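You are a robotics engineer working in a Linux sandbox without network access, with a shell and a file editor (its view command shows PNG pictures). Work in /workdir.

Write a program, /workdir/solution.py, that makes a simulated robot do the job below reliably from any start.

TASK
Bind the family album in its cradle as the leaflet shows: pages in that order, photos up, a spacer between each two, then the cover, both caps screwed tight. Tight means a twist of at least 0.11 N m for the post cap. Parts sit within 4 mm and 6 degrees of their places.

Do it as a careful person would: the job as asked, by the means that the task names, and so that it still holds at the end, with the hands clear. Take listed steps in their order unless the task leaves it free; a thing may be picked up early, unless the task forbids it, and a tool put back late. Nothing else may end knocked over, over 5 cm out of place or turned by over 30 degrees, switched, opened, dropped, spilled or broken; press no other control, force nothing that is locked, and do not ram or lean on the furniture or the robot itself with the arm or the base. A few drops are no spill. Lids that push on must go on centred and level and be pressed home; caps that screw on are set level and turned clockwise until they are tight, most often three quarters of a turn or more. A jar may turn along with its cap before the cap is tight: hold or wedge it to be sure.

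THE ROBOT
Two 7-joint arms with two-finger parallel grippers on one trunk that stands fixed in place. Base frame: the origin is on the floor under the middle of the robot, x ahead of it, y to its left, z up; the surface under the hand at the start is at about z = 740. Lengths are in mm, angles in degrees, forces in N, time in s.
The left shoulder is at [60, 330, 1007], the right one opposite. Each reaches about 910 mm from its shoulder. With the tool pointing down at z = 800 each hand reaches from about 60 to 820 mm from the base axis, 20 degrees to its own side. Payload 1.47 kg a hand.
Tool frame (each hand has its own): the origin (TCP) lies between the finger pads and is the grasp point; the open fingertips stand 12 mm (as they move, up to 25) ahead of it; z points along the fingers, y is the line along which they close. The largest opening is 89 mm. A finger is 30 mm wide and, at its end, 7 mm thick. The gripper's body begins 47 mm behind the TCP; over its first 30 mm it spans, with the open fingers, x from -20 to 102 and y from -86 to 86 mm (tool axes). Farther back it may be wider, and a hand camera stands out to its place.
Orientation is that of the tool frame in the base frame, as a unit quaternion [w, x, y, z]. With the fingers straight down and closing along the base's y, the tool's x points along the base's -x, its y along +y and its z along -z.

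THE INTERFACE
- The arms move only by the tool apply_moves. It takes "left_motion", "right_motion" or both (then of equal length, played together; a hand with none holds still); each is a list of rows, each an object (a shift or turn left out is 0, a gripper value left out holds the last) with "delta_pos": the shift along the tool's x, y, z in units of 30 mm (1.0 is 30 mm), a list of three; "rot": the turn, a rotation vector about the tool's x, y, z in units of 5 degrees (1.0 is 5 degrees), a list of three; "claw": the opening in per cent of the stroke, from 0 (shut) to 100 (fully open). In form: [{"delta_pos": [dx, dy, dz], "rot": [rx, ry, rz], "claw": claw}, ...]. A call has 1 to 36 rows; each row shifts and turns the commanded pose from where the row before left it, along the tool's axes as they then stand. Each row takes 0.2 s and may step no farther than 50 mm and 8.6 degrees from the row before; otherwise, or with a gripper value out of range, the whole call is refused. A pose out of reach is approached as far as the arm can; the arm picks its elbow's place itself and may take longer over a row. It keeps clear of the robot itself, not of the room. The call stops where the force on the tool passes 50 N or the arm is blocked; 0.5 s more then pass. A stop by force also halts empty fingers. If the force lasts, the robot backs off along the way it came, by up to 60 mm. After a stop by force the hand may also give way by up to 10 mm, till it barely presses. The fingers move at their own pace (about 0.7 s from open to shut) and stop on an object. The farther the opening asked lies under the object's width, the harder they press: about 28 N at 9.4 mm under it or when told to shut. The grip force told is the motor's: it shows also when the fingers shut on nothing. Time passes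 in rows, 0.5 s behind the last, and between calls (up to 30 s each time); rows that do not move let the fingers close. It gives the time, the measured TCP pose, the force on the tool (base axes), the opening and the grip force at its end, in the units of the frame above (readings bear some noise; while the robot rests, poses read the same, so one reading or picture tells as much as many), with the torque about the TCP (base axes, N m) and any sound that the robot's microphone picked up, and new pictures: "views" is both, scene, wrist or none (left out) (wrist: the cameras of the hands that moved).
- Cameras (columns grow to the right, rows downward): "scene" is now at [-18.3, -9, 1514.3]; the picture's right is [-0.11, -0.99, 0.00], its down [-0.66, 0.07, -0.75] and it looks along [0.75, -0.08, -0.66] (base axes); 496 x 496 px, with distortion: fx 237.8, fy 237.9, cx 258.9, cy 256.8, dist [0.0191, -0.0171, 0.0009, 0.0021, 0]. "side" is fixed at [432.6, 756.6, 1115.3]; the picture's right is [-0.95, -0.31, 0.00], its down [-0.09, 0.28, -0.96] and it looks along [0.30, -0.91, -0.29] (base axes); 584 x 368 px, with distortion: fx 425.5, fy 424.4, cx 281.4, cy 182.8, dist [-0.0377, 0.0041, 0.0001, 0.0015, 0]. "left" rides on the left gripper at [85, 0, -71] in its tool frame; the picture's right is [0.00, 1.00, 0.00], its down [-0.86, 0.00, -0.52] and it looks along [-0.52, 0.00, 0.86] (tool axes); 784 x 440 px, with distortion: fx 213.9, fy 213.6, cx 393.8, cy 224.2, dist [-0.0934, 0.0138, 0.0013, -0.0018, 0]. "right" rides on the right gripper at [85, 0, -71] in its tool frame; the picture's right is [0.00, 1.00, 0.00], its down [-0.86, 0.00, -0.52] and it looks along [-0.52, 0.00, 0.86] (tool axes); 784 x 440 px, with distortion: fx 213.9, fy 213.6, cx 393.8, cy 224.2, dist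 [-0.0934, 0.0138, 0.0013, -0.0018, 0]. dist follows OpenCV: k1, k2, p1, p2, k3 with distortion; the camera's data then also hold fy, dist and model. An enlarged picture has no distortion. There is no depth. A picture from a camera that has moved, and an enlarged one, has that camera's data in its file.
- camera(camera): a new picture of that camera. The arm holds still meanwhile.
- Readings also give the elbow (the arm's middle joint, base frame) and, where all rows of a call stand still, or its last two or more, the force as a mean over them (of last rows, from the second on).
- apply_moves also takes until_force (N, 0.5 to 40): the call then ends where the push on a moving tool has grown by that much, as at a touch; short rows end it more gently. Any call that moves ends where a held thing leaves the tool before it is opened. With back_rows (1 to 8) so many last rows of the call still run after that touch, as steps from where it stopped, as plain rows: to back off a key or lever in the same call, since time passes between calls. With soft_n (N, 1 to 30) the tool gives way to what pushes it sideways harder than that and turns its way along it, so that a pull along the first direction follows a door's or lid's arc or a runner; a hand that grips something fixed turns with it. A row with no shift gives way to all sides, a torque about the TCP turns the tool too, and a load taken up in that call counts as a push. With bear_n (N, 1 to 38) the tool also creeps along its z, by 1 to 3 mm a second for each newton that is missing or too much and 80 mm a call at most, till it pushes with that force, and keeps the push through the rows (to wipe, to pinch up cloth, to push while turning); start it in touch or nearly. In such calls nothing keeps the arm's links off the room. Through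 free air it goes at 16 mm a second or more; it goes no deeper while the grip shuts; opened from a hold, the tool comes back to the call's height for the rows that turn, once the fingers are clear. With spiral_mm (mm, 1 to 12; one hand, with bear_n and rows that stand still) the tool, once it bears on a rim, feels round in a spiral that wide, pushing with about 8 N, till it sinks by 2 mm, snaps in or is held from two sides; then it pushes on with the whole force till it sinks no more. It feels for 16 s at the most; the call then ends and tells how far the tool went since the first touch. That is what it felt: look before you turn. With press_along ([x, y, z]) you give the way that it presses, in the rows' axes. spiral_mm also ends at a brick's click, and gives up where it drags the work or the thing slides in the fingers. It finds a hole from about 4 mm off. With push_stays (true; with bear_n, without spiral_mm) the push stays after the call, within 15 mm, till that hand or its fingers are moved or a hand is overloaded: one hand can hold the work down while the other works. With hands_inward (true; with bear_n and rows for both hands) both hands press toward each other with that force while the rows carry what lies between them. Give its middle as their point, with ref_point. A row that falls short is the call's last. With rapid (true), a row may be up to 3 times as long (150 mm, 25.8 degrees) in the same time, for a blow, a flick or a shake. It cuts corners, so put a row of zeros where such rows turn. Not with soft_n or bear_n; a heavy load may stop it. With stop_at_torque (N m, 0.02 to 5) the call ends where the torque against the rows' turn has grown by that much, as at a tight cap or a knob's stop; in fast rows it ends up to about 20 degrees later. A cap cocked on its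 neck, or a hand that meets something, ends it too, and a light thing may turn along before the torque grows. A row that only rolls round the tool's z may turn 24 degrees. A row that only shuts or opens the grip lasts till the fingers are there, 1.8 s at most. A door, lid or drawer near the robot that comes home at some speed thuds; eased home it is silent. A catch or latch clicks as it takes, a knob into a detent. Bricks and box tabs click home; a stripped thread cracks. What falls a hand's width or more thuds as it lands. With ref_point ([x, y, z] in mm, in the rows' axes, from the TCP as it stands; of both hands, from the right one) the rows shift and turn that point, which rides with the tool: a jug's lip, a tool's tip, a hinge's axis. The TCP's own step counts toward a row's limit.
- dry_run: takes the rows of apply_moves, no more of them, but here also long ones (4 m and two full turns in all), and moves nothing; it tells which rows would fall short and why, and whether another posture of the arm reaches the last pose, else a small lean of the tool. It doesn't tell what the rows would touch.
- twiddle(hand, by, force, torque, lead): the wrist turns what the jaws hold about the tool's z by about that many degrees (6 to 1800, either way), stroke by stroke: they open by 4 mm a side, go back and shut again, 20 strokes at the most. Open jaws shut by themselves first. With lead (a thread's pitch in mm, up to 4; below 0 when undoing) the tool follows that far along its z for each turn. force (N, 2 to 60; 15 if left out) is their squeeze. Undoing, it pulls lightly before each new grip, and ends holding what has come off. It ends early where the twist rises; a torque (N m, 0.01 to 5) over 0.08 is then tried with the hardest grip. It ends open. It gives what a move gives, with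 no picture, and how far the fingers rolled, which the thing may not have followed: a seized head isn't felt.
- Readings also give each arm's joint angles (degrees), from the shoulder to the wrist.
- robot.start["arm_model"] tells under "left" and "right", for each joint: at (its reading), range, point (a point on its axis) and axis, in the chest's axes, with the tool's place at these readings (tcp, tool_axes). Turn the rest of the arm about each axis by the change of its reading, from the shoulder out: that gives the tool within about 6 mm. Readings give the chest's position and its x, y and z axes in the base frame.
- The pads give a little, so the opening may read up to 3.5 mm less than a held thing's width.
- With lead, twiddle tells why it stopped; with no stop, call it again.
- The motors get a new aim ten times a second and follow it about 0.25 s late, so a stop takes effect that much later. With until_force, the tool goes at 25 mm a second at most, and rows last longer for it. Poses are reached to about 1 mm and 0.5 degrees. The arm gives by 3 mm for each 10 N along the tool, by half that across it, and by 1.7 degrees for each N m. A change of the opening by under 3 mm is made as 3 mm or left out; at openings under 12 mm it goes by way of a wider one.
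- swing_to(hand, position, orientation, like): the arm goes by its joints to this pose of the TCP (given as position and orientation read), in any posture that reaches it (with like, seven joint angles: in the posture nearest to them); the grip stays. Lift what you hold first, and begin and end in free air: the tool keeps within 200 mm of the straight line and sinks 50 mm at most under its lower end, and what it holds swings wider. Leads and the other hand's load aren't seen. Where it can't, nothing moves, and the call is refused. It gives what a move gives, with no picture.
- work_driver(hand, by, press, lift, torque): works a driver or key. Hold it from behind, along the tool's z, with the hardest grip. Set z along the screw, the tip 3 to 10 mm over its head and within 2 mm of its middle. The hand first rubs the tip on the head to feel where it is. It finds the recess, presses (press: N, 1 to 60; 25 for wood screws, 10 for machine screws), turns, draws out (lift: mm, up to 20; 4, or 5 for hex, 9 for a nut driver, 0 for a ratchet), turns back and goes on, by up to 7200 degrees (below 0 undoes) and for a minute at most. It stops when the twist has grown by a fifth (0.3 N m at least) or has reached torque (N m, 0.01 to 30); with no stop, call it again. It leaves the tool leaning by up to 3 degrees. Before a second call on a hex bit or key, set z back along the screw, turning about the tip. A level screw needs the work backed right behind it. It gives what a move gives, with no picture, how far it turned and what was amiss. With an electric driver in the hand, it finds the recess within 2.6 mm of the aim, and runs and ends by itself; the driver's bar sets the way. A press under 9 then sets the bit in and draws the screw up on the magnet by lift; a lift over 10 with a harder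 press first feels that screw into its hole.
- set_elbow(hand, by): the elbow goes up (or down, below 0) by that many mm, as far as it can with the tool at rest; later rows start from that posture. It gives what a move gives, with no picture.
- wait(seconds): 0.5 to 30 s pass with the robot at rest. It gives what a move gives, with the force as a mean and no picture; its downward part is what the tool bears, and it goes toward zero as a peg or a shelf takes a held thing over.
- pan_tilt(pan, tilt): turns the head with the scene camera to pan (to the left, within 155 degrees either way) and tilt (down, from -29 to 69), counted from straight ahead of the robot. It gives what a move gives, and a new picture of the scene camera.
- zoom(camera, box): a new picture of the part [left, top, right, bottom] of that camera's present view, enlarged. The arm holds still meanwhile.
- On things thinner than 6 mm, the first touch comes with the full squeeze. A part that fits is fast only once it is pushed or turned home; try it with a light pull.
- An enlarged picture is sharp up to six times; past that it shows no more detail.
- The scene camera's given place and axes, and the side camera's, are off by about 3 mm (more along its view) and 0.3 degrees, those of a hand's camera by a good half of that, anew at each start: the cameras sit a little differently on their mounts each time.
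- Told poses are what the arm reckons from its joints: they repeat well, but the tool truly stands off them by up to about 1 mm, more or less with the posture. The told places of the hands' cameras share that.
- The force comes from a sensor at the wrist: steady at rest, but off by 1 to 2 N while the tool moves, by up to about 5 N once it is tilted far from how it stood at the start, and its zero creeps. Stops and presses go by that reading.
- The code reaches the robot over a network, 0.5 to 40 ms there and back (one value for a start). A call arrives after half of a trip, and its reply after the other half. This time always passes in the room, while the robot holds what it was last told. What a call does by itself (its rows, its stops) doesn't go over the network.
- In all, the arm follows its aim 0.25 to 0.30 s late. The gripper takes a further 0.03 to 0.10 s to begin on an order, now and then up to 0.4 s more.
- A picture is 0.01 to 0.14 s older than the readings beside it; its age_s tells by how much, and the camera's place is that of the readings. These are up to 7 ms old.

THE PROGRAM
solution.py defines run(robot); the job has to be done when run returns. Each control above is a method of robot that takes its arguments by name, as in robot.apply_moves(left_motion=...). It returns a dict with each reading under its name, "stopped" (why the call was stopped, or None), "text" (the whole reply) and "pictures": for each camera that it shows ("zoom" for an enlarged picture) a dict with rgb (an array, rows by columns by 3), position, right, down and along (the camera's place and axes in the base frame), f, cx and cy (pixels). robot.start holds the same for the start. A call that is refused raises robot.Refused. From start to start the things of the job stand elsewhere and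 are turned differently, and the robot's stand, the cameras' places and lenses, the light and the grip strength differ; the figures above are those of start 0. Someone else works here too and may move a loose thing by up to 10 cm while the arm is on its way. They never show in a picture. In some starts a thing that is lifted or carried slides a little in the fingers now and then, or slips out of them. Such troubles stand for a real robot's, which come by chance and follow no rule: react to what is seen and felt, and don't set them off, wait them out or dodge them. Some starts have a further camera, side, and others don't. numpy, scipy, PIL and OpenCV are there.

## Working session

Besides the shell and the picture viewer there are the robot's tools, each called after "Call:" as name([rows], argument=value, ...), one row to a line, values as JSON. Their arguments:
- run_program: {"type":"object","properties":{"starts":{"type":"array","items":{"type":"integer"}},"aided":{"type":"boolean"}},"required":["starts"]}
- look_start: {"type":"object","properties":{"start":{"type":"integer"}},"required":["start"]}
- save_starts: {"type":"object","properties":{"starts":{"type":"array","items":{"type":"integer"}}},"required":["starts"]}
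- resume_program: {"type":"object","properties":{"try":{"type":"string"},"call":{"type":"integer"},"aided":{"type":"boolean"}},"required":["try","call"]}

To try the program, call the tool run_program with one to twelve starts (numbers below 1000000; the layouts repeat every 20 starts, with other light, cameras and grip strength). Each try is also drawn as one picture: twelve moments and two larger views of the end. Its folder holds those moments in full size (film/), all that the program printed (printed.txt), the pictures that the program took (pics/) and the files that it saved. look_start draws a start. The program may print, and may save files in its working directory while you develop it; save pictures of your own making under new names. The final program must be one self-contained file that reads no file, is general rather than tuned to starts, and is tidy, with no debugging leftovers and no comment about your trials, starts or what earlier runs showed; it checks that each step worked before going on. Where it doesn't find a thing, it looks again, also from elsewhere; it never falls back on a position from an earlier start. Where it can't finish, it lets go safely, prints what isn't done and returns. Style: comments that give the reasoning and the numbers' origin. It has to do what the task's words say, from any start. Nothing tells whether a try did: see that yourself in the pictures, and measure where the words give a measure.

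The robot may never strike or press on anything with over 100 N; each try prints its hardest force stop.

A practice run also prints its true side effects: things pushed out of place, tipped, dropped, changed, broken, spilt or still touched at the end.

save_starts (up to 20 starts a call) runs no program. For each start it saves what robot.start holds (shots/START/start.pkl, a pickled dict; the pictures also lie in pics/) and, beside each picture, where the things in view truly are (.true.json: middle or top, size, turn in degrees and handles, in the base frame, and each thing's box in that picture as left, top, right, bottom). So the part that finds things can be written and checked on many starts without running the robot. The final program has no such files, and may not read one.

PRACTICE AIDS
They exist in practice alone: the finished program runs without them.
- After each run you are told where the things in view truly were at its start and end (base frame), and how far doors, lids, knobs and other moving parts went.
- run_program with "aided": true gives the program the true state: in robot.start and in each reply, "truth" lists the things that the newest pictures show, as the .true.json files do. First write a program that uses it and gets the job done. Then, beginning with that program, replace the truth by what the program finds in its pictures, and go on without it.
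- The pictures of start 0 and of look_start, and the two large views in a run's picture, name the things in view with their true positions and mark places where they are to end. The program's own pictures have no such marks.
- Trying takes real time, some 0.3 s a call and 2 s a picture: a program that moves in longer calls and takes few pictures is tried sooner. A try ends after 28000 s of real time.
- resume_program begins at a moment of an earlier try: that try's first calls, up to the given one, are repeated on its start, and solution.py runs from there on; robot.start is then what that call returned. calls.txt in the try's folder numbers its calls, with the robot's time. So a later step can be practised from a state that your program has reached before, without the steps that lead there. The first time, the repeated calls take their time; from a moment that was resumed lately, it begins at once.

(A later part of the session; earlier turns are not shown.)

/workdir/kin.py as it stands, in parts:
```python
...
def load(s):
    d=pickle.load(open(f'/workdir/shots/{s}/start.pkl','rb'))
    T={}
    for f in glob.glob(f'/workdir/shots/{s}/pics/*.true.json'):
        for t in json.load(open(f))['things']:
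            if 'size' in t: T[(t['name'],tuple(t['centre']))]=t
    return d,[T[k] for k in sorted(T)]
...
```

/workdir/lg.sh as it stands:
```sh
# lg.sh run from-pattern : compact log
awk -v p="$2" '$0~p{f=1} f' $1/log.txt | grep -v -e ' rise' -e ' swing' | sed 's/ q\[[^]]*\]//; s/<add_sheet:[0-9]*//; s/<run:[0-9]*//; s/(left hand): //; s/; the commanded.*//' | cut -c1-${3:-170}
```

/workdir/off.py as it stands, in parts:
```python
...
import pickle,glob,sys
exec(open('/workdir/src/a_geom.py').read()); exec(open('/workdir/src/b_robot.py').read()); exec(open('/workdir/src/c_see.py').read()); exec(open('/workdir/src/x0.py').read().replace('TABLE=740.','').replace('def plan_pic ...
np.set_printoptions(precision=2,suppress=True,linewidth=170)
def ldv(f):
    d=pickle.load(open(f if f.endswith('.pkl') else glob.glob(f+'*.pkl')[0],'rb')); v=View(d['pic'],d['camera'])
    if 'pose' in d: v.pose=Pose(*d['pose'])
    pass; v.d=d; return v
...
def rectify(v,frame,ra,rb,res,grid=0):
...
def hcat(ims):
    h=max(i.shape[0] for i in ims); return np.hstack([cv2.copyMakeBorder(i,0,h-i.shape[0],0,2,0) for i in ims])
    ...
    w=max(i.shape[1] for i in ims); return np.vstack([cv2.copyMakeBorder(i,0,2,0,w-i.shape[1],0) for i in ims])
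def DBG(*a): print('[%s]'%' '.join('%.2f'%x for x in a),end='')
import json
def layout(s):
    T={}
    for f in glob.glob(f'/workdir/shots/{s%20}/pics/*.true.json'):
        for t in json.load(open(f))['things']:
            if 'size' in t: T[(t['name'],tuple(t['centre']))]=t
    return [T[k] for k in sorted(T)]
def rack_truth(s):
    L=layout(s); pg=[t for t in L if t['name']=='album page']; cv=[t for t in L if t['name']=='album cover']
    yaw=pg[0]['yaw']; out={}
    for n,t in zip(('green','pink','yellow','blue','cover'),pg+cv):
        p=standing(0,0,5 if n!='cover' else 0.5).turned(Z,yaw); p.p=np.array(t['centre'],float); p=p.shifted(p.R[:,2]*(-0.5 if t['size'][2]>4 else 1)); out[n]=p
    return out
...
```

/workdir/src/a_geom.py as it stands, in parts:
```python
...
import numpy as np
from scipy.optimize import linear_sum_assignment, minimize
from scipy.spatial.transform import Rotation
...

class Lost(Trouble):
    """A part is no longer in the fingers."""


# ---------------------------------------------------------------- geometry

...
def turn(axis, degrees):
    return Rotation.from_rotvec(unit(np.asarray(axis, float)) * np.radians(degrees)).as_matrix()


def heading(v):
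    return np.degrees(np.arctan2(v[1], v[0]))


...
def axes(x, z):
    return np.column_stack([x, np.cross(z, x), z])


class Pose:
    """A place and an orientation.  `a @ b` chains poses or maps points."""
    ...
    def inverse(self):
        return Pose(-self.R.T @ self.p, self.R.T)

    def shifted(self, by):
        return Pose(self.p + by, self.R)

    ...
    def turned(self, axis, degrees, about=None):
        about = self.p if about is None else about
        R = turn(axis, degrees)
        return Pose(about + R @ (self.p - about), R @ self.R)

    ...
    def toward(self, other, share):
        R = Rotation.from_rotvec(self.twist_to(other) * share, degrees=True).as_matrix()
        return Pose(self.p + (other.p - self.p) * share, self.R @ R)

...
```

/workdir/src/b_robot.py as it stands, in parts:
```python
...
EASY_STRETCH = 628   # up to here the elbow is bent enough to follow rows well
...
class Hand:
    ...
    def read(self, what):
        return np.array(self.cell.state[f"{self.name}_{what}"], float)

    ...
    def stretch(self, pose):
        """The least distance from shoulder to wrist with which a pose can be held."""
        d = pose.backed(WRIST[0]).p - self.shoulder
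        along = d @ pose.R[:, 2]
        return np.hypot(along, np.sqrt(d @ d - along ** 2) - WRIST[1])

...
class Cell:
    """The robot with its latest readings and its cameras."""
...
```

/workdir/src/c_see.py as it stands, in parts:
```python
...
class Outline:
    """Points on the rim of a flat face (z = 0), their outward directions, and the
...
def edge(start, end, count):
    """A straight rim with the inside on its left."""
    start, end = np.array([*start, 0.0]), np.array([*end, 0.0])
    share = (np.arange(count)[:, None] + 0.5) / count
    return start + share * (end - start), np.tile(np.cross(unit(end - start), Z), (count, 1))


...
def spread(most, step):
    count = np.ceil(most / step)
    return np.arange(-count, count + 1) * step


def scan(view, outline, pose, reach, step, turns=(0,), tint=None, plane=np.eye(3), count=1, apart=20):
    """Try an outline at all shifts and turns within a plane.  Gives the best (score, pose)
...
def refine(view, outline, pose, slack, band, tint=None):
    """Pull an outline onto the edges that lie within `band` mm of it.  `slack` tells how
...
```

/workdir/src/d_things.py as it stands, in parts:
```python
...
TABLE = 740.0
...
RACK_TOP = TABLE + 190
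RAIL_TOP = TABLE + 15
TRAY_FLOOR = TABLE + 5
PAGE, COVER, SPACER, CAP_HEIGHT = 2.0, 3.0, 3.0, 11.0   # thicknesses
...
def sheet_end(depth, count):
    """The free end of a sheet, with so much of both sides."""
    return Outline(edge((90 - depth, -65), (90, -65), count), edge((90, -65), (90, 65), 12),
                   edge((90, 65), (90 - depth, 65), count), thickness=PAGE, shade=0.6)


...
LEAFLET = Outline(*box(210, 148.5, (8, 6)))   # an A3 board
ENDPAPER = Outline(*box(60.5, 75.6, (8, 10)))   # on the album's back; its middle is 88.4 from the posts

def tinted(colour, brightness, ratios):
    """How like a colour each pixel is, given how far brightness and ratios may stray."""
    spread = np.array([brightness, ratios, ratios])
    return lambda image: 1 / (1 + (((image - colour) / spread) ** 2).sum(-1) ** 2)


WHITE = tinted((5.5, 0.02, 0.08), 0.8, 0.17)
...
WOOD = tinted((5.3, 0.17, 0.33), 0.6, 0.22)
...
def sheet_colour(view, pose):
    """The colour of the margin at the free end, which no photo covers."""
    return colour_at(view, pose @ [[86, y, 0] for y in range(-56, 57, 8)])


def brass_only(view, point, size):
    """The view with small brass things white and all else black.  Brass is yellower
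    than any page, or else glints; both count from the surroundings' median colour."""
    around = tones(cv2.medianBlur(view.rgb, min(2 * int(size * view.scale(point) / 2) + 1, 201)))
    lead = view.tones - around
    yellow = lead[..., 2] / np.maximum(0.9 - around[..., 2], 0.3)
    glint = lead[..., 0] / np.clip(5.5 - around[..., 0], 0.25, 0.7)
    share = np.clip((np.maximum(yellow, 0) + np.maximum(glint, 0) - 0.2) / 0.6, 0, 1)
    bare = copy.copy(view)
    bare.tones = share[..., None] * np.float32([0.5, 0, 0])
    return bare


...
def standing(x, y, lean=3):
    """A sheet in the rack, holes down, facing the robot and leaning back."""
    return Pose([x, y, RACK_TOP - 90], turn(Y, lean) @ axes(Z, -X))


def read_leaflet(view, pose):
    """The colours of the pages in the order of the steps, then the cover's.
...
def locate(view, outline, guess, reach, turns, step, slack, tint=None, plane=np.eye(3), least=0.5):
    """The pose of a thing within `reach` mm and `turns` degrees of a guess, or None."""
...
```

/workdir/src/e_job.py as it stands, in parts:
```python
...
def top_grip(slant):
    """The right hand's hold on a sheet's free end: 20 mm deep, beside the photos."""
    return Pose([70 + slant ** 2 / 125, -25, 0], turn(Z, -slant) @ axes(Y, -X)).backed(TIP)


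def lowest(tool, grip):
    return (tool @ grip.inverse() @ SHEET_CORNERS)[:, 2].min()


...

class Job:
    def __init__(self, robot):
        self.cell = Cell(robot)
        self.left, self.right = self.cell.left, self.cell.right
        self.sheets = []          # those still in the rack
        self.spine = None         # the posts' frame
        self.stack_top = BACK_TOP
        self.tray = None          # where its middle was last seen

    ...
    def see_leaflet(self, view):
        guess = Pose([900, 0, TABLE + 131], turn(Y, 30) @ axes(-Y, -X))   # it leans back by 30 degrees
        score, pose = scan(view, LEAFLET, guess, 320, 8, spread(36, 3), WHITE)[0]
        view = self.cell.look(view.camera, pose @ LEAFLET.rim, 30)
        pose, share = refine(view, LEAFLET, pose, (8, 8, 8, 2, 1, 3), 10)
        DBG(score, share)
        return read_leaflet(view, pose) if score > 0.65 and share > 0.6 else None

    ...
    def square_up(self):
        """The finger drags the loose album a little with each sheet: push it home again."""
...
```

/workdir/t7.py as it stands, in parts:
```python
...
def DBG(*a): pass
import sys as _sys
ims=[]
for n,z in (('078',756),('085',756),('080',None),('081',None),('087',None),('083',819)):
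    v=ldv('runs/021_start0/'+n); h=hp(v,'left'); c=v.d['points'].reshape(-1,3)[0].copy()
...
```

View /workdir/v/a.jpg

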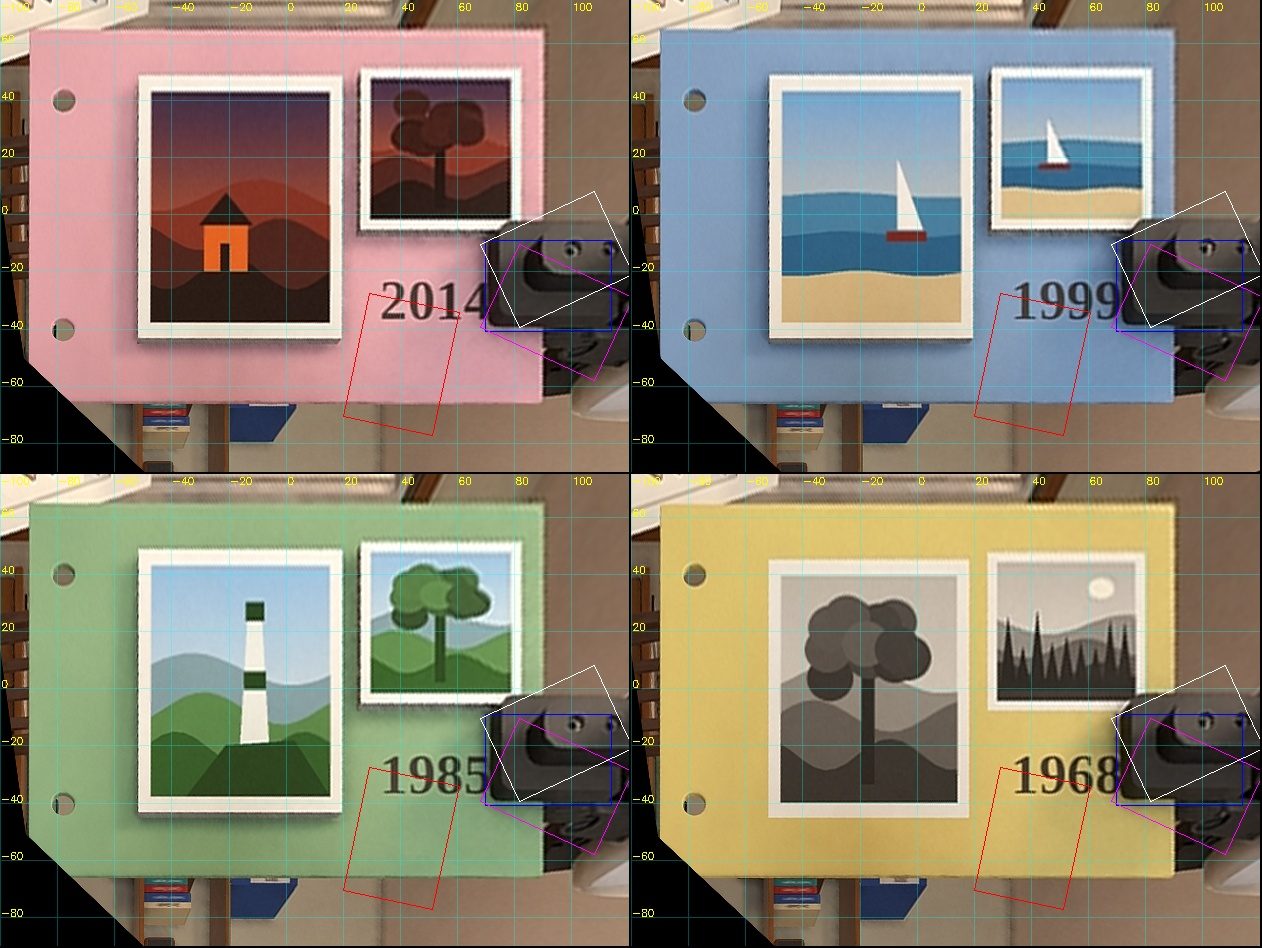

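```bash
cd /workdir && grep -B5 -A1 'add_cap: True' runs/025_start6/log.txt | head -8 | cut -c1-200; cat src/a_geom.py > solution.py && cat >> solution.py <<'E'
def run(robot):
    np.set_printoptions(precision=1,suppress=True,linewidth=170)
    def pose(r):
        w,x,y,z=r['left_orientation']; return Pose(r['left_position'],Rotation.from_quat([x,y,z,w]).as_matrix())
    r=robot.wait(seconds=0.5); P0=pose(r); aim=[P0]; print(P0.p,P0.R[:,2])
    def go(ps,n=1,**k):
        rows=[]
        for p in ps:
            d=(aim[0].R.T@(p-aim[0].p)/n).round(1); rows+=[dict(delta_pos=(d/30).tolist())]*n; aim[0]=aim[0].shifted(aim[0].R@d*n)
        r=robot.apply_moves(left_motion=rows,**k)
        if r['stopped']: aim[0]=pose(r)
        return r
    for dy in (0,1.2,-1.2):
        o=[]
        for dx in (-3,-2,-1,0,1,2,3):
            go([np.array([*aim[0].p[:2],P0.p[2]+3]),P0.p+[dx,dy,3],P0.p+[dx,dy,0]])
            r=go([P0.p+[dx,dy,-10]],5,until_force=2); o.append(pose(r).p-P0.p)
        print(np.array(o).T)
E
```

```text
330 t485 l add_cap:1045<run:1097 p[704.4, 65.9, 870.1] q[6, 39, 21, 86, -20, 40, 12] F[-0.2, 0.4, -0.2] T[-0.05, -0.01, -0.02] w19.7 g28   
   #82 find_posts: 0.83 1.00 p[710.58  46.82 815.  ] r[ 0.   0.  -0.2]
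   #83 locate: add_cap 0.85 1.00 p[702.92  65.78 850.99] r[  0.1  -0.2 -22.3] moved p[-0.63 -0.76  0.  ] r[0. 0. 0.]
333 t487 l add_cap:1054<run:1097 p[751.5, 46.7, 848.4] q[10, 52, 19, 67, -20, 45, 10] F[-0.5, -0.1, 0.0] T[0.01, -0.05, 0.0] w19.7 g28   
335 t488 l add_cap:1056<run:1097 p[751.5, 46.4, 844.9] q[10, 52, 19, 67, -20, 45, 10] F[-0.2, -0.1, -0.1] T[0.01, -0.01, -0.01] w19.7 g28  stopped in row 4 (left hand): the force on the tool changed b
   #84 add_cap: True [750.85  46.74 814.8 ] [750.58  46.71 815.  ]
337 t489 l tighten:1074<add_cap:1060 p[751.3, 46.7, 845.2] q[10, 52, 19, 68, -20, 45, 10] F[-0.1, -0.2, 0.1] T[0.03, 0.01, -0.01] w27.5 g0   
--
```

Call:
resume_program(try="025_start6", call=334, aided=true)

```text
start 6: the program ran to its end; ended at 538 s after 43 calls; force stops 0; side effects: album cover on the floor; album cap is still touched; picture: runs/028_start6/film.png
truly, at the start (base frame, mm): album page middle [635.0, -300.0, 840.0], turned -5.0 degrees; spacer strip middle [724.0, 283.0, 756.0], turned -91.0 degrees; album page middle [718.0, -307.0, 840.0], turned -5.0 degrees; spacer strip middle [724.0, 228.0, 756.0], turned -91.0 degrees; album page middle [593.0, -297.0, 840.0], turned -5.0 degrees; spacer strip middle [723.0, 173.0, 756.0], turned -91.0 degrees; album page middle [678.0, -304.0, 840.0], turned -5.0 degrees; album cover middle [754.0, -310.0, 840.0], turned 174.0 degrees; post cap middle [634.0, 264.0, 750.0], turned 89.0 degrees; post cap middle [633.0, 194.0, 750.0], turned 89.0 degrees; album back middle [710.0, -30.0, 800.0], turned -90.0 degrees
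truly, at the end (base frame, mm): album page middle [712.0, -31.0, 792.0], turned -91.0 degrees; spacer strip middle [714.0, 47.0, 796.0], turned -91.0 degrees; album page middle [712.0, -31.0, 797.0], turned -91.0 degrees; spacer strip middle [714.0, 47.0, 801.0], turned -91.0 degrees; album page middle [712.0, -31.0, 802.0], turned -91.0 degrees; spacer strip middle [713.0, 47.0, 806.0], turned -91.0 degrees; album page middle [712.0, -31.0, 805.0], turned -91.0 degrees; album cover middle [417.0, 70.0, 1.0], turned 161.0 degrees; post cap middle [753.0, 46.0, 821.0], turned 53.0 degrees; post cap middle [633.0, 194.0, 750.0], turned 89.0 degrees; album back middle [712.0, -31.0, 802.0], turned -91.0 degrees; binding cradle middle [711.0, -28.0, 765.0], turned -91.0 degrees; binding tray middle [702.0, 228.0, 747.0], turned -91.0 degrees; album leaflet middle [1013.0, 80.0, 873.0], turned -110.0 degrees; page rack middle [668.0, -303.0, 758.0], turned -95.0 degrees
[751.   46.5 847.9] [ 0.3 -0.1 -0.9]
[[-2.3 -2.2 -1.   0.7  0.3  1.3  3.9]
 [-0.2 -0.1 -0.1  0.5  0.1 -0.5  0. ]
 [-1.6 -1.7 -3.8 -5.8 -5.4 -0.2  0.8]]
[[ 0.9  0.4 -1.1 -1.2 -0.3  1.3  2.9]
 [ 2.8  2.   1.6  0.6  1.1  0.5  1. ]
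 [-0.5 -0.4 -0.2 -2.8 -5.1  0.3  0. ]]
[[ 0.1 -0.8 -0.8 -0.1  0.8  1.2  2.7]
 [ 0.6  0.3 -0.7 -1.3 -1.3 -1.2 -1.9]
 [ 0.3 -1.4 -2.4 -4.1 -0.3  0.8  0.9]]
```

View /workdir/runs/028_start6/film.png

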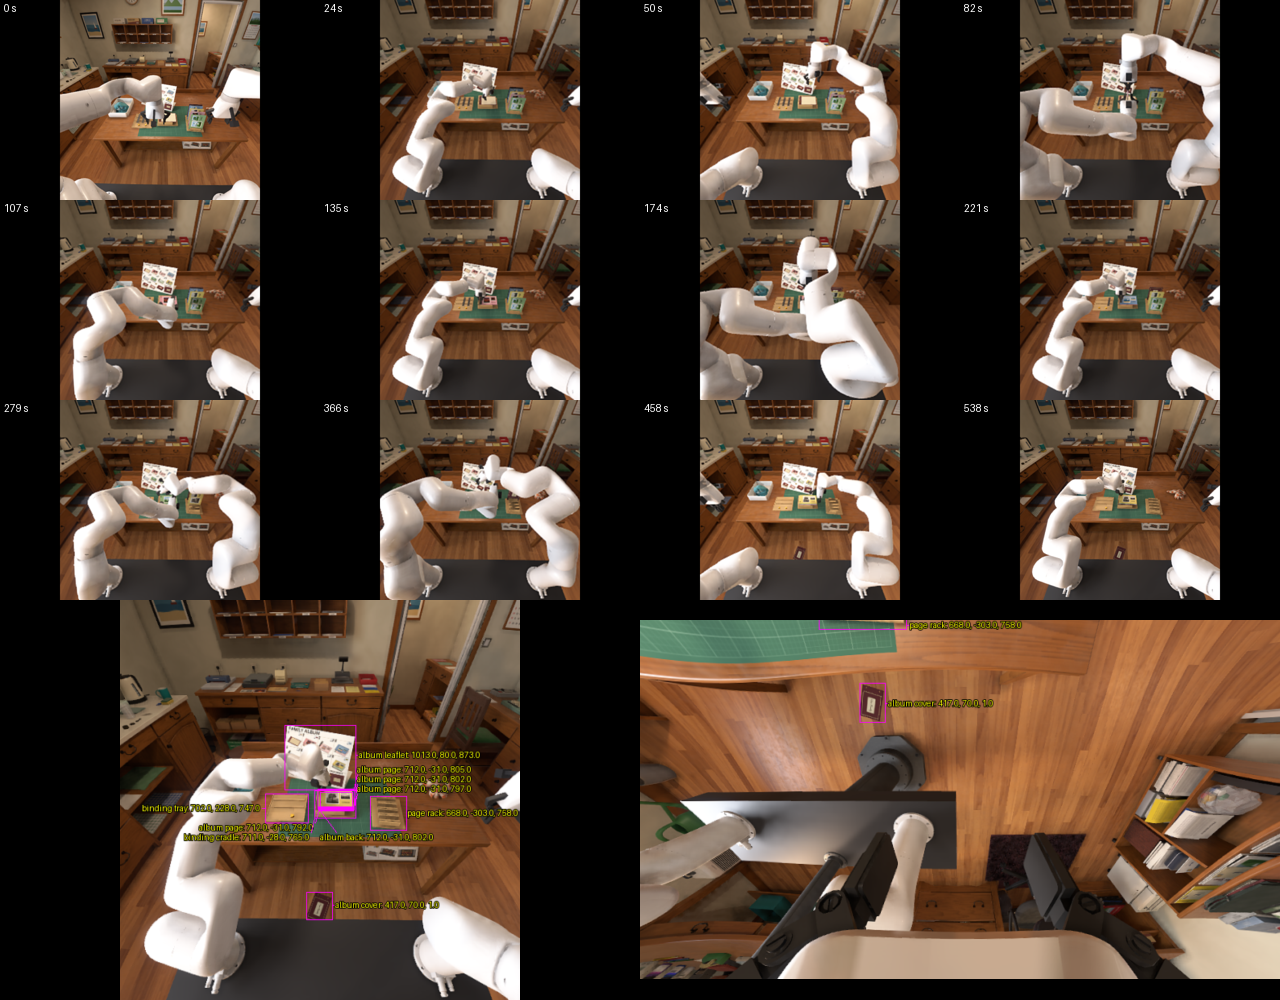

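```bash
cd /workdir && ls runs/028_start6 runs/028_start6/pics | head -20; wc -l runs/028_start6/calls.txt; paste <(head -334 runs/025_start6/calls.txt) <(head -334 runs/028_start6/calls.txt) | awk '{d=$6-$2; if (NR==1 || (d-p>0.3 || p-d>0.3)) print $0, d; p=d}' | head -20; sh lg.sh runs/025_start6 '^2[5-7][0-9] .*draw_sheet' 150 | sed -n '1,60p' | awk '/#6[5-9]|^26|^27|^28[0-5]/' | head -32
```

```text
runs/028_start6:
calls.txt
film
film.png
pics
printed.txt
solution.py

runs/028_start6/pics:
378_zoom.json
378_zoom.png
377 runs/028_start6/calls.txt
1 0.8 s apply_moves	1 0.8 s apply_moves 0
85 130.5 s apply_moves	85 131.1 s apply_moves 0.6
87 132.3 s apply_moves	87 132.2 s apply_moves -0.1
92 137.7 s apply_moves	92 138.1 s apply_moves 0.4
94 140.4 s apply_moves	94 140.0 s apply_moves -0.4
95 143.3 s swing_to	95 142.1 s swing_to -1.2
100 152.0 s apply_moves	100 150.0 s apply_moves -2
101 152.9 s apply_moves	101 151.8 s apply_moves -1.1
104 158.7 s apply_moves	104 158.4 s apply_moves -0.3
109 172.8 s apply_moves	109 171.7 s apply_moves -1.1
117 185.4 s apply_moves	117 185.0 s apply_moves -0.4
132 199.8 s swing_to	132 200.3 s swing_to 0.5
142 214.2 s apply_moves	142 214.8 s apply_moves 0.6
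145 218.2 s apply_moves	145 219.4 s apply_moves 1.2
150 222.3 s apply_moves	150 223.3 s apply_moves 1
153 225.3 s apply_moves	153 227.0 s apply_moves 1.7
155 228.1 s apply_moves	155 229.1 s apply_moves 1
157 232.2 s swing_to	157 233.8 s swing_to 1.6
189 277.8 s apply_moves	189 279.4 s apply_moves 1.6
205 300.0 s apply_moves	205 300.9 s apply_moves 0.9
   #66 draw_sheet: 0.47 0.92 [ 750.91 -311.2   929.58] 0.25
260 t381 r draw_sheet:793 p[740.1, -340.6, 934.4] F[0.8, 0.2, -1.3] T[0.02, 0.05, 0.03] w7.1 g0   
261 t382 r draw_sheet:794 p[740.6, -340.8, 934.4] F[1.9, -0.5, -1.2] T[0.02, -0.06, 0.08] w3.1 g25   
262 t383 r draw_sheet:796 p[738.1, -340.8, 968.2] F[0.4, 0.0, -2.0] T[0.04, 0.04, 0.02] w2.7 g26   
263 t386 r draw_sheet:797 p[740.5, -290.4, 1011.9] F[0.4, 4.1, -1.7] T[0.16, -0.07, -0.01] w2.7 g24   
264 t392 r draw_sheet:800 p[482.9, -20.3, 1129.8] F[0.1, 0.4, -1.3] T[-0.04, -0.01, -0.01] w2.7 g25   
   #67 locate: pass_sheet 0.66 0.98 p[ 513.71  -18.48 1034.26] r[-69.2 -69.2 -69.3] moved p[-0.95  0.72  1.63] r[-0.   0.   0.1]
267 t398 l pass_sheet:820 p[385.9, -20.2, 1058.5] F[-0.2, 0.5, -0.1] T[0.03, 0.06, -0.16] w29.9 g0   
268 t400 l pass_sheet:821 p[459.7, -20.0, 1074.4] F[0.1, 0.4, 0.2] T[0.02, 0.06, -0.15] w29.9 g0   
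269 t401 l pass_sheet:822 p[459.8, -19.9, 1074.4] F[0.2, 0.6, 0.2] T[0.02, 0.05, -0.12] w2.7 g25   
270 t402 r pass_sheet:825 p[482.6, -20.7, 1129.4] F[0.0, 0.4, -0.7] T[-0.05, -0.01, -0.01] w29.9 g0   
271 t404 r pass_sheet:826 p[435.5, -189.0, 1139.1] F[-0.1, 0.2, -0.7] T[-0.02, -0.05, 0.0] w29.9 g0   
272 t407 l lay_sheet:851 p[655.2, -112.1, 1010.0] F[0.1, 0.1, 0.1] T[-0.02, 0.09, -0.11] w2.7 g25   
273 t408 l lay_sheet:852 p[655.2, -111.8, 860.8] F[-0.5, 0.0, -0.1] T[-0.02, 0.09, -0.05] w2.7 g25   
274 t413 r lay_sheet:854 p[677.1, 14.2, 919.2] F[-0.1, 0.9, -1.7] T[-0.05, -0.14, -0.07] w88.7 g0   
   #68 find_posts: 0.46 1.00 p[708.64  36.82 815.77] r[0.  0.  0.5]
276 t414 l lay_sheet:856 p[655.5, -80.1, 851.3] F[-0.1, 0.3, 0.0] T[-0.02, 0.08, -0.12] w2.7 g25   
   #69 locate: see_holes 0.66 0.95 p[703.14  39.79 833.57] r[-9.   0.2  2.1] moved p[-4.92  2.51  0.05] r[ 0.  -0.   1.4]
   #69 see_holes: 1.00 p[-4.86  2.33  0.35] r[0.  0.  1.3]
278 t416 l lay_sheet:859 p[657.9, -81.8, 839.0] F[-0.3, 0.3, 0.1] T[0.0, 0.11, -0.09] w2.7 g24   
280 t417 l lay_sheet:859 p[657.9, -80.3, 838.1] F[-0.1, 0.1, 0.0] T[-0.02, 0.09, -0.08] w2.7 g25   
282 t418 l lay_sheet:859 p[658.2, -81.8, 838.1] F[-0.4, 0.2, -0.3] T[-0.02, 0.04, -0.09] w2.7 g25   
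284 t419 l lay_sheet:867 p[657.4, -81.6, 827.4] F[-0.1, 0.0, 0.1] T[-0.01, 0.1, -0.06] w2.7 g25   
```

```bash
cd /workdir && cat > t8.py <<'E'
exec(open('off.py').read())
R='runs/025_start2/'
a=rectify(ldv(R+'021'),Pose([500,280,755],turn(Z,-90)),(-115,115),(-115,115),0.4,10)
b=rectify(ldv(R+'073'),Pose([510,20,790],turn(Z,-90)),(-125,125),(-115,115),0.4,10)
c=rectify(ldv(R+'003'),Pose([510,20,790],turn(Z,-90)),(-125,125),(-115,115),1.2)
cv2.imwrite('v/a.jpg',hcat([a,b,c]))
E
python t8.py
```

```text
(no output)
```

View /workdir/v/a.jpg

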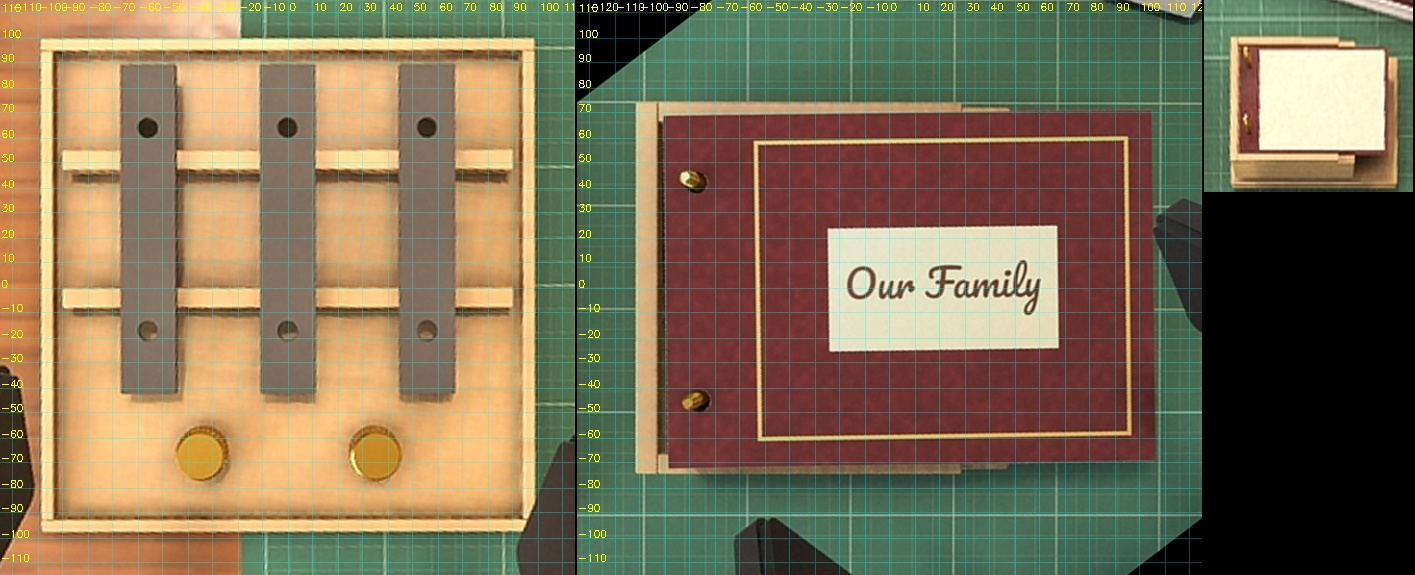

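```bash
cd /workdir && cp src/e_job.py src/e_job_old.py && python - <<'E'
p='src/a_geom.py'; s=open(p).read()
s=s.replace('''class Lost(Trouble):
    """A part is no longer in the fingers."""


''','').replace("from scipy.optimize import linear_sum_assignment, minimize","from scipy.optimize import linear_sum_assignment")
open(p,'w').write(s)

p='src/d_things.py'; s=open(p).read()
s=s.replace('''ENDPAPER = Outline''','''FENCE = Outline(edge((74.3, -100), (74.3, 22), 8), edge((74.3, 22), (-74.3, 22), 12),
                edge((-74.3, 22), (-74.3, -100), 8))   # the cradle's, about the posts' right place
ENDPAPER = Outline''')
s=s.replace('''RAIL_TOP = TABLE + 15
''','''FENCE_TOP = TABLE + 50
RAIL_TOP = TABLE + 15
''')
s=s.replace('''def brass_only''','''def colour_gaps(wanted, seen):
    """Squared differences of all pairs of colours; brightness counts half."""
    return (((np.array(wanted)[:, None] - np.array(seen)) * [0.5, 1, 1]) ** 2).sum(-1)


def brass_only''')
open(p,'w').write(s)
E
cat > t8.py <<'E'
exec(open('off.py').read().replace("def DBG(*a): print('[%s]'%' '.join('%.2f'%x for x in a),end='')","import sys as _sys\nL=[]\ndef DBG(*a): L[:]=a"))
for R in sorted(glob.glob('runs/02[15]_*')):
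    s=int(R.split('start')[1]); C=[t for t in layout(s) if t['name']=='album page'] 
    back={0:(710,-30),2:(510,20),4:(660,70),6:(710,-30),7:(660,120)}.get(s)
    for f in sorted(glob.glob(R+'/*square_up.pkl')):
        v=ldv(f); g=Pose([back[0],back[1]+78,FENCE_TOP])
        locate(v,FENCE,g.shifted([3,-9,0]),24,4,2,(3,3,0,0,0,3),WOOD); print(f[5:20],np.array(L[1:3]),(g.inverse()@L[3]).p,'%.1f'%heading(L[3].R[:,0]))
class Sh:
    def __init__(s,c):
        s.colour=c; a=tinted(c,0.8,0.25); b=tinted(np.array([5.5,*(0.4*c[1:])]),0.5,0.2)
        s.tint=a if c[0]<4.6 else (lambda im: np.maximum(a(im),b(im)))
for R in sorted(glob.glob('runs/02[15]_*')):
    s=int(R.split('start')[1]); T=rack_truth(s)
    v=ldv(R+'/001'); guess = Pose([900, 0, TABLE + 131], turn(Y, 30) @ axes(-Y, -X))
    score, pose = scan(v, LEAFLET, guess, 320, 8, spread(36, 3), WHITE)[0]
    v=ldv(sorted(glob.glob(R+'/*see_leaflet.pkl'))[0]); pose, share = refine(v, LEAFLET, pose, (8, 8, 8, 2, 1, 3), 10)
    S=[Sh(c) for c in read_leaflet(v,pose)]
    anyt=lambda im: np.max([x.tint(im) for x in S],axis=0)
    outline=sheet_end(28,4); v=ldv(R+'/010')
    score,first=scan(v,outline,standing(580,-280),280,4,spread(40,4),anyt)[0]
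    line = turn(Z, heading(first.R[:, 1]) - 90)
    v=ldv(R+'/011')
    found=scan(v,outline,first,(200,14),2,spread(4,2),anyt,line,count=7,apart=24)
    seen=[sheet_colour(v,p) for _,p in found[:5]]
    order=linear_sum_assignment(colour_gaps([x.colour for x in S],seen))[1]
    print(R[5:],'%.2f'%score,np.array([f[0] for f in found]),[ (found[j][1]@[90,0,0]-T[n]@[90,0,0])[:2].round().astype(int).tolist() for j,n in zip(order,('pink','blue','green','yellow','cover'))])
E
python t8.py
```

```text
021_start0/075_ [0.73 1.  ] [2.24 0.21 0.  ] -0.1
021_start0/076_ [0.7 1. ] [2.51 0.04 0.  ] -0.1
025_start2/073_ [0.8 1. ] [0.14 1.76 0.  ] -0.1
025_start2/074_ [0.54 0.93] [ -0.28 -34.9    0.  ] -0.1
025_start2/089_ [0.73 1.  ] [0.36 1.95 0.  ] -0.1
025_start4/077_ [0.84 1.  ] [1.52 1.4  0.  ] -0.0
025_start4/078_ [0.75 1.  ] [1.52 1.38 0.  ] -0.0
025_start4/093_ [0.72 1.  ] [1.46 1.57 0.  ] 0.0
025_start6/076_ [0.89 1.  ] [-0.7  -0.71  0.  ] -0.2
025_start6/077_ [0.9 1. ] [-0.42 -1.27  0.  ] -0.1
025_start6/078_ [0.89 1.  ] [ 0.25 -2.67  0.  ] -0.5
025_start6/079_ [0.89 1.  ] [-0.68 -0.57  0.  ] -0.2
025_start6/094_ [0.81 1.  ] [ 0.23 -1.9   0.  ] -0.3
025_start7/071_ [0.86 1.  ] [-0.71  1.8   0.  ] 0.1
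025_start7/072_ [0.74 0.96] [ -0.63 -33.97   0.  ] 0.1
021_start0 0.90 [0.94 0.84 0.82 0.75 0.74 0.43 0.37] [[11, 1], [11, 1], [7, 2], [9, 0], [10, 2]]
021_start2 0.92 [0.94 0.9  0.85 0.84 0.84 0.46 0.42] [[-3, -7], [-3, -7], [-5, -6], [-4, -6], [-4, -8]]
021_start8 0.78 [0.85 0.82 0.77 0.68 0.56 0.4  0.34] [[6, -4], [6, -2], [5, -1], [4, -1], [3, -2]]
025_start1 0.90 [0.93 0.85 0.84 0.81 0.8  0.47 0.46] [[1, 2], [3, 2], [0, 2], [0, 2], [1, 1]]
025_start2 0.92 [0.94 0.9  0.85 0.84 0.83 0.46 0.42] [[-3, -7], [-3, -7], [-5, -6], [-4, -6], [-4, -8]]
025_start3 0.89 [0.91 0.85 0.8  0.78 0.76 0.49 0.43] [[-6, 6], [-6, 5], [-4, 5], [-6, 7], [-7, 6]]
025_start4 0.88 [0.93 0.87 0.82 0.8  0.79 0.46 0.46] [[4, 0], [5, 0], [3, -1], [3, 0], [3, 1]]
025_start5 0.90 [0.89 0.87 0.84 0.82 0.79 0.47 0.45] [[2, 7], [2, 7], [0, 6], [1, 6], [2, 6]]
025_start6 0.86 [0.94 0.85 0.82 0.8  0.79 0.46 0.41] [[-6, -4], [-4, -5], [-4, -4], [-6, -5], [-7, -4]]
025_start7 0.89 [0.94 0.88 0.82 0.8  0.8  0.46 0.45] [[0, 2], [-1, 2], [0, 1], [0, 1], [-1, 0]]
025_start8 0.78 [0.82 0.81 0.76 0.68 0.55 0.39 0.34] [[6, -4], [6, -2], [5, -1], [2, -2], [3, -2]]
```

```bash
cd /workdir && cat > t9.py <<'E'
exec(open('off.py').read())
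src=open('src/e_job.py').read(); exec(src[:src.index('class Job')])
class Rb: start=pickle.load(open('shots/0/start.pkl','rb'))
cell=Cell(Rb); hand=cell.right
def plan(hand, sheet):
    lean = np.degrees(np.arcsin(sheet.R[2, 2]))
    plans = []
    for forward, slant in itertools.product((0, 1.5, 3), (0, 12, -12, 25, -25)):
        grip = top_grip(slant)
        tipped = sheet.turned(sheet.R[:, 1], min(2 - forward - lean, 0), sheet @ [-90, 0, 0])
        up, across, normal = tipped.R.T
        hold = tipped @ grip
        for lift, swing, shift, over in itertools.product((45, 34), (0, 30, -30, 60, -60, 80, -80), (0, 50, -50, 100, -100), (35, 25)):
            free = hold.shifted(lift * up)
            out = free.turned(normal, -swing).shifted(shift * across)
            out = out.shifted((RACK_TOP + over - lowest(out, grip)) / up[2] * up)
            path = [free.toward(out, share) for share in np.linspace(0, 1, 7)]
            if (abs(slant + swing) > 95 or out.p[2] < RACK_TOP + 70 or min(lowest(pose, grip) for pose in path) < TABLE + 7 + lift): continue
            st=max(hand.stretch(pose) for pose in path + [hold])
            strain = st - EASY_STRETCH + 8
            cost = 3 * max(strain, 0) + 3 * forward + abs(slant) / 3 + abs(swing) / 8 + abs(shift) / 25 - (lift+over)/2
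            plans.append((cost,forward,slant,lift,swing,shift,over,round(st)))
    return min(plans)[1:]
import time; t=time.time()
for s in (0,6,13,4,7,8,17,19,3,2):
    T=rack_truth(s); print(s,[plan(hand,T[n]) for n in ('pink','blue','cover')])
print((time.time()-t)/30)
E
python t9.py
```

```text
0 [(0, 0, 45, 30, 50, 35, 619), (3, 0, 45, 60, 0, 35, 619), (3, 25, 34, 60, 100, 35, 638)]
6 [(0, 0, 45, 30, 50, 35, 616), (1.5, 0, 45, 80, 0, 35, 617), (3, 12, 34, 80, 50, 35, 636)]
13 [(0, 0, 45, 30, 50, 35, 618), (3, 0, 45, 60, 0, 35, 618), (3, 25, 34, 60, 100, 35, 637)]
4 [(0, 0, 45, 30, 0, 35, 615), (0, 0, 45, 80, 0, 35, 620), (3, 0, 34, 80, 100, 35, 625)]
7 [(0, 0, 45, 30, 0, 35, 612), (0, 0, 45, 80, 0, 35, 618), (3, 12, 34, 80, 50, 35, 625)]
8 [(0, 0, 45, 0, 0, 35, 610), (0, 0, 45, -60, 0, 35, 585), (0, 0, 45, -60, 0, 35, 609)]
17 [(0, 0, 45, 0, 0, 35, 612), (0, 0, 45, -60, 0, 35, 609), (0, 0, 45, -80, 0, 35, 616)]
19 [(0, 0, 45, 0, 0, 35, 593), (0, 0, 45, -60, 0, 35, 576), (0, 0, 45, -60, 0, 35, 600)]
3 [(0, 0, 45, 0, 0, 35, 552), (0, 0, 45, 0, 0, 35, 608), (0, 0, 45, 0, -50, 35, 611)]
2 [(0, 0, 45, 0, 0, 35, 497), (0, 0, 45, 0, 0, 35, 551), (0, 0, 45, 0, 0, 35, 567)]
1.0909397681554158
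```

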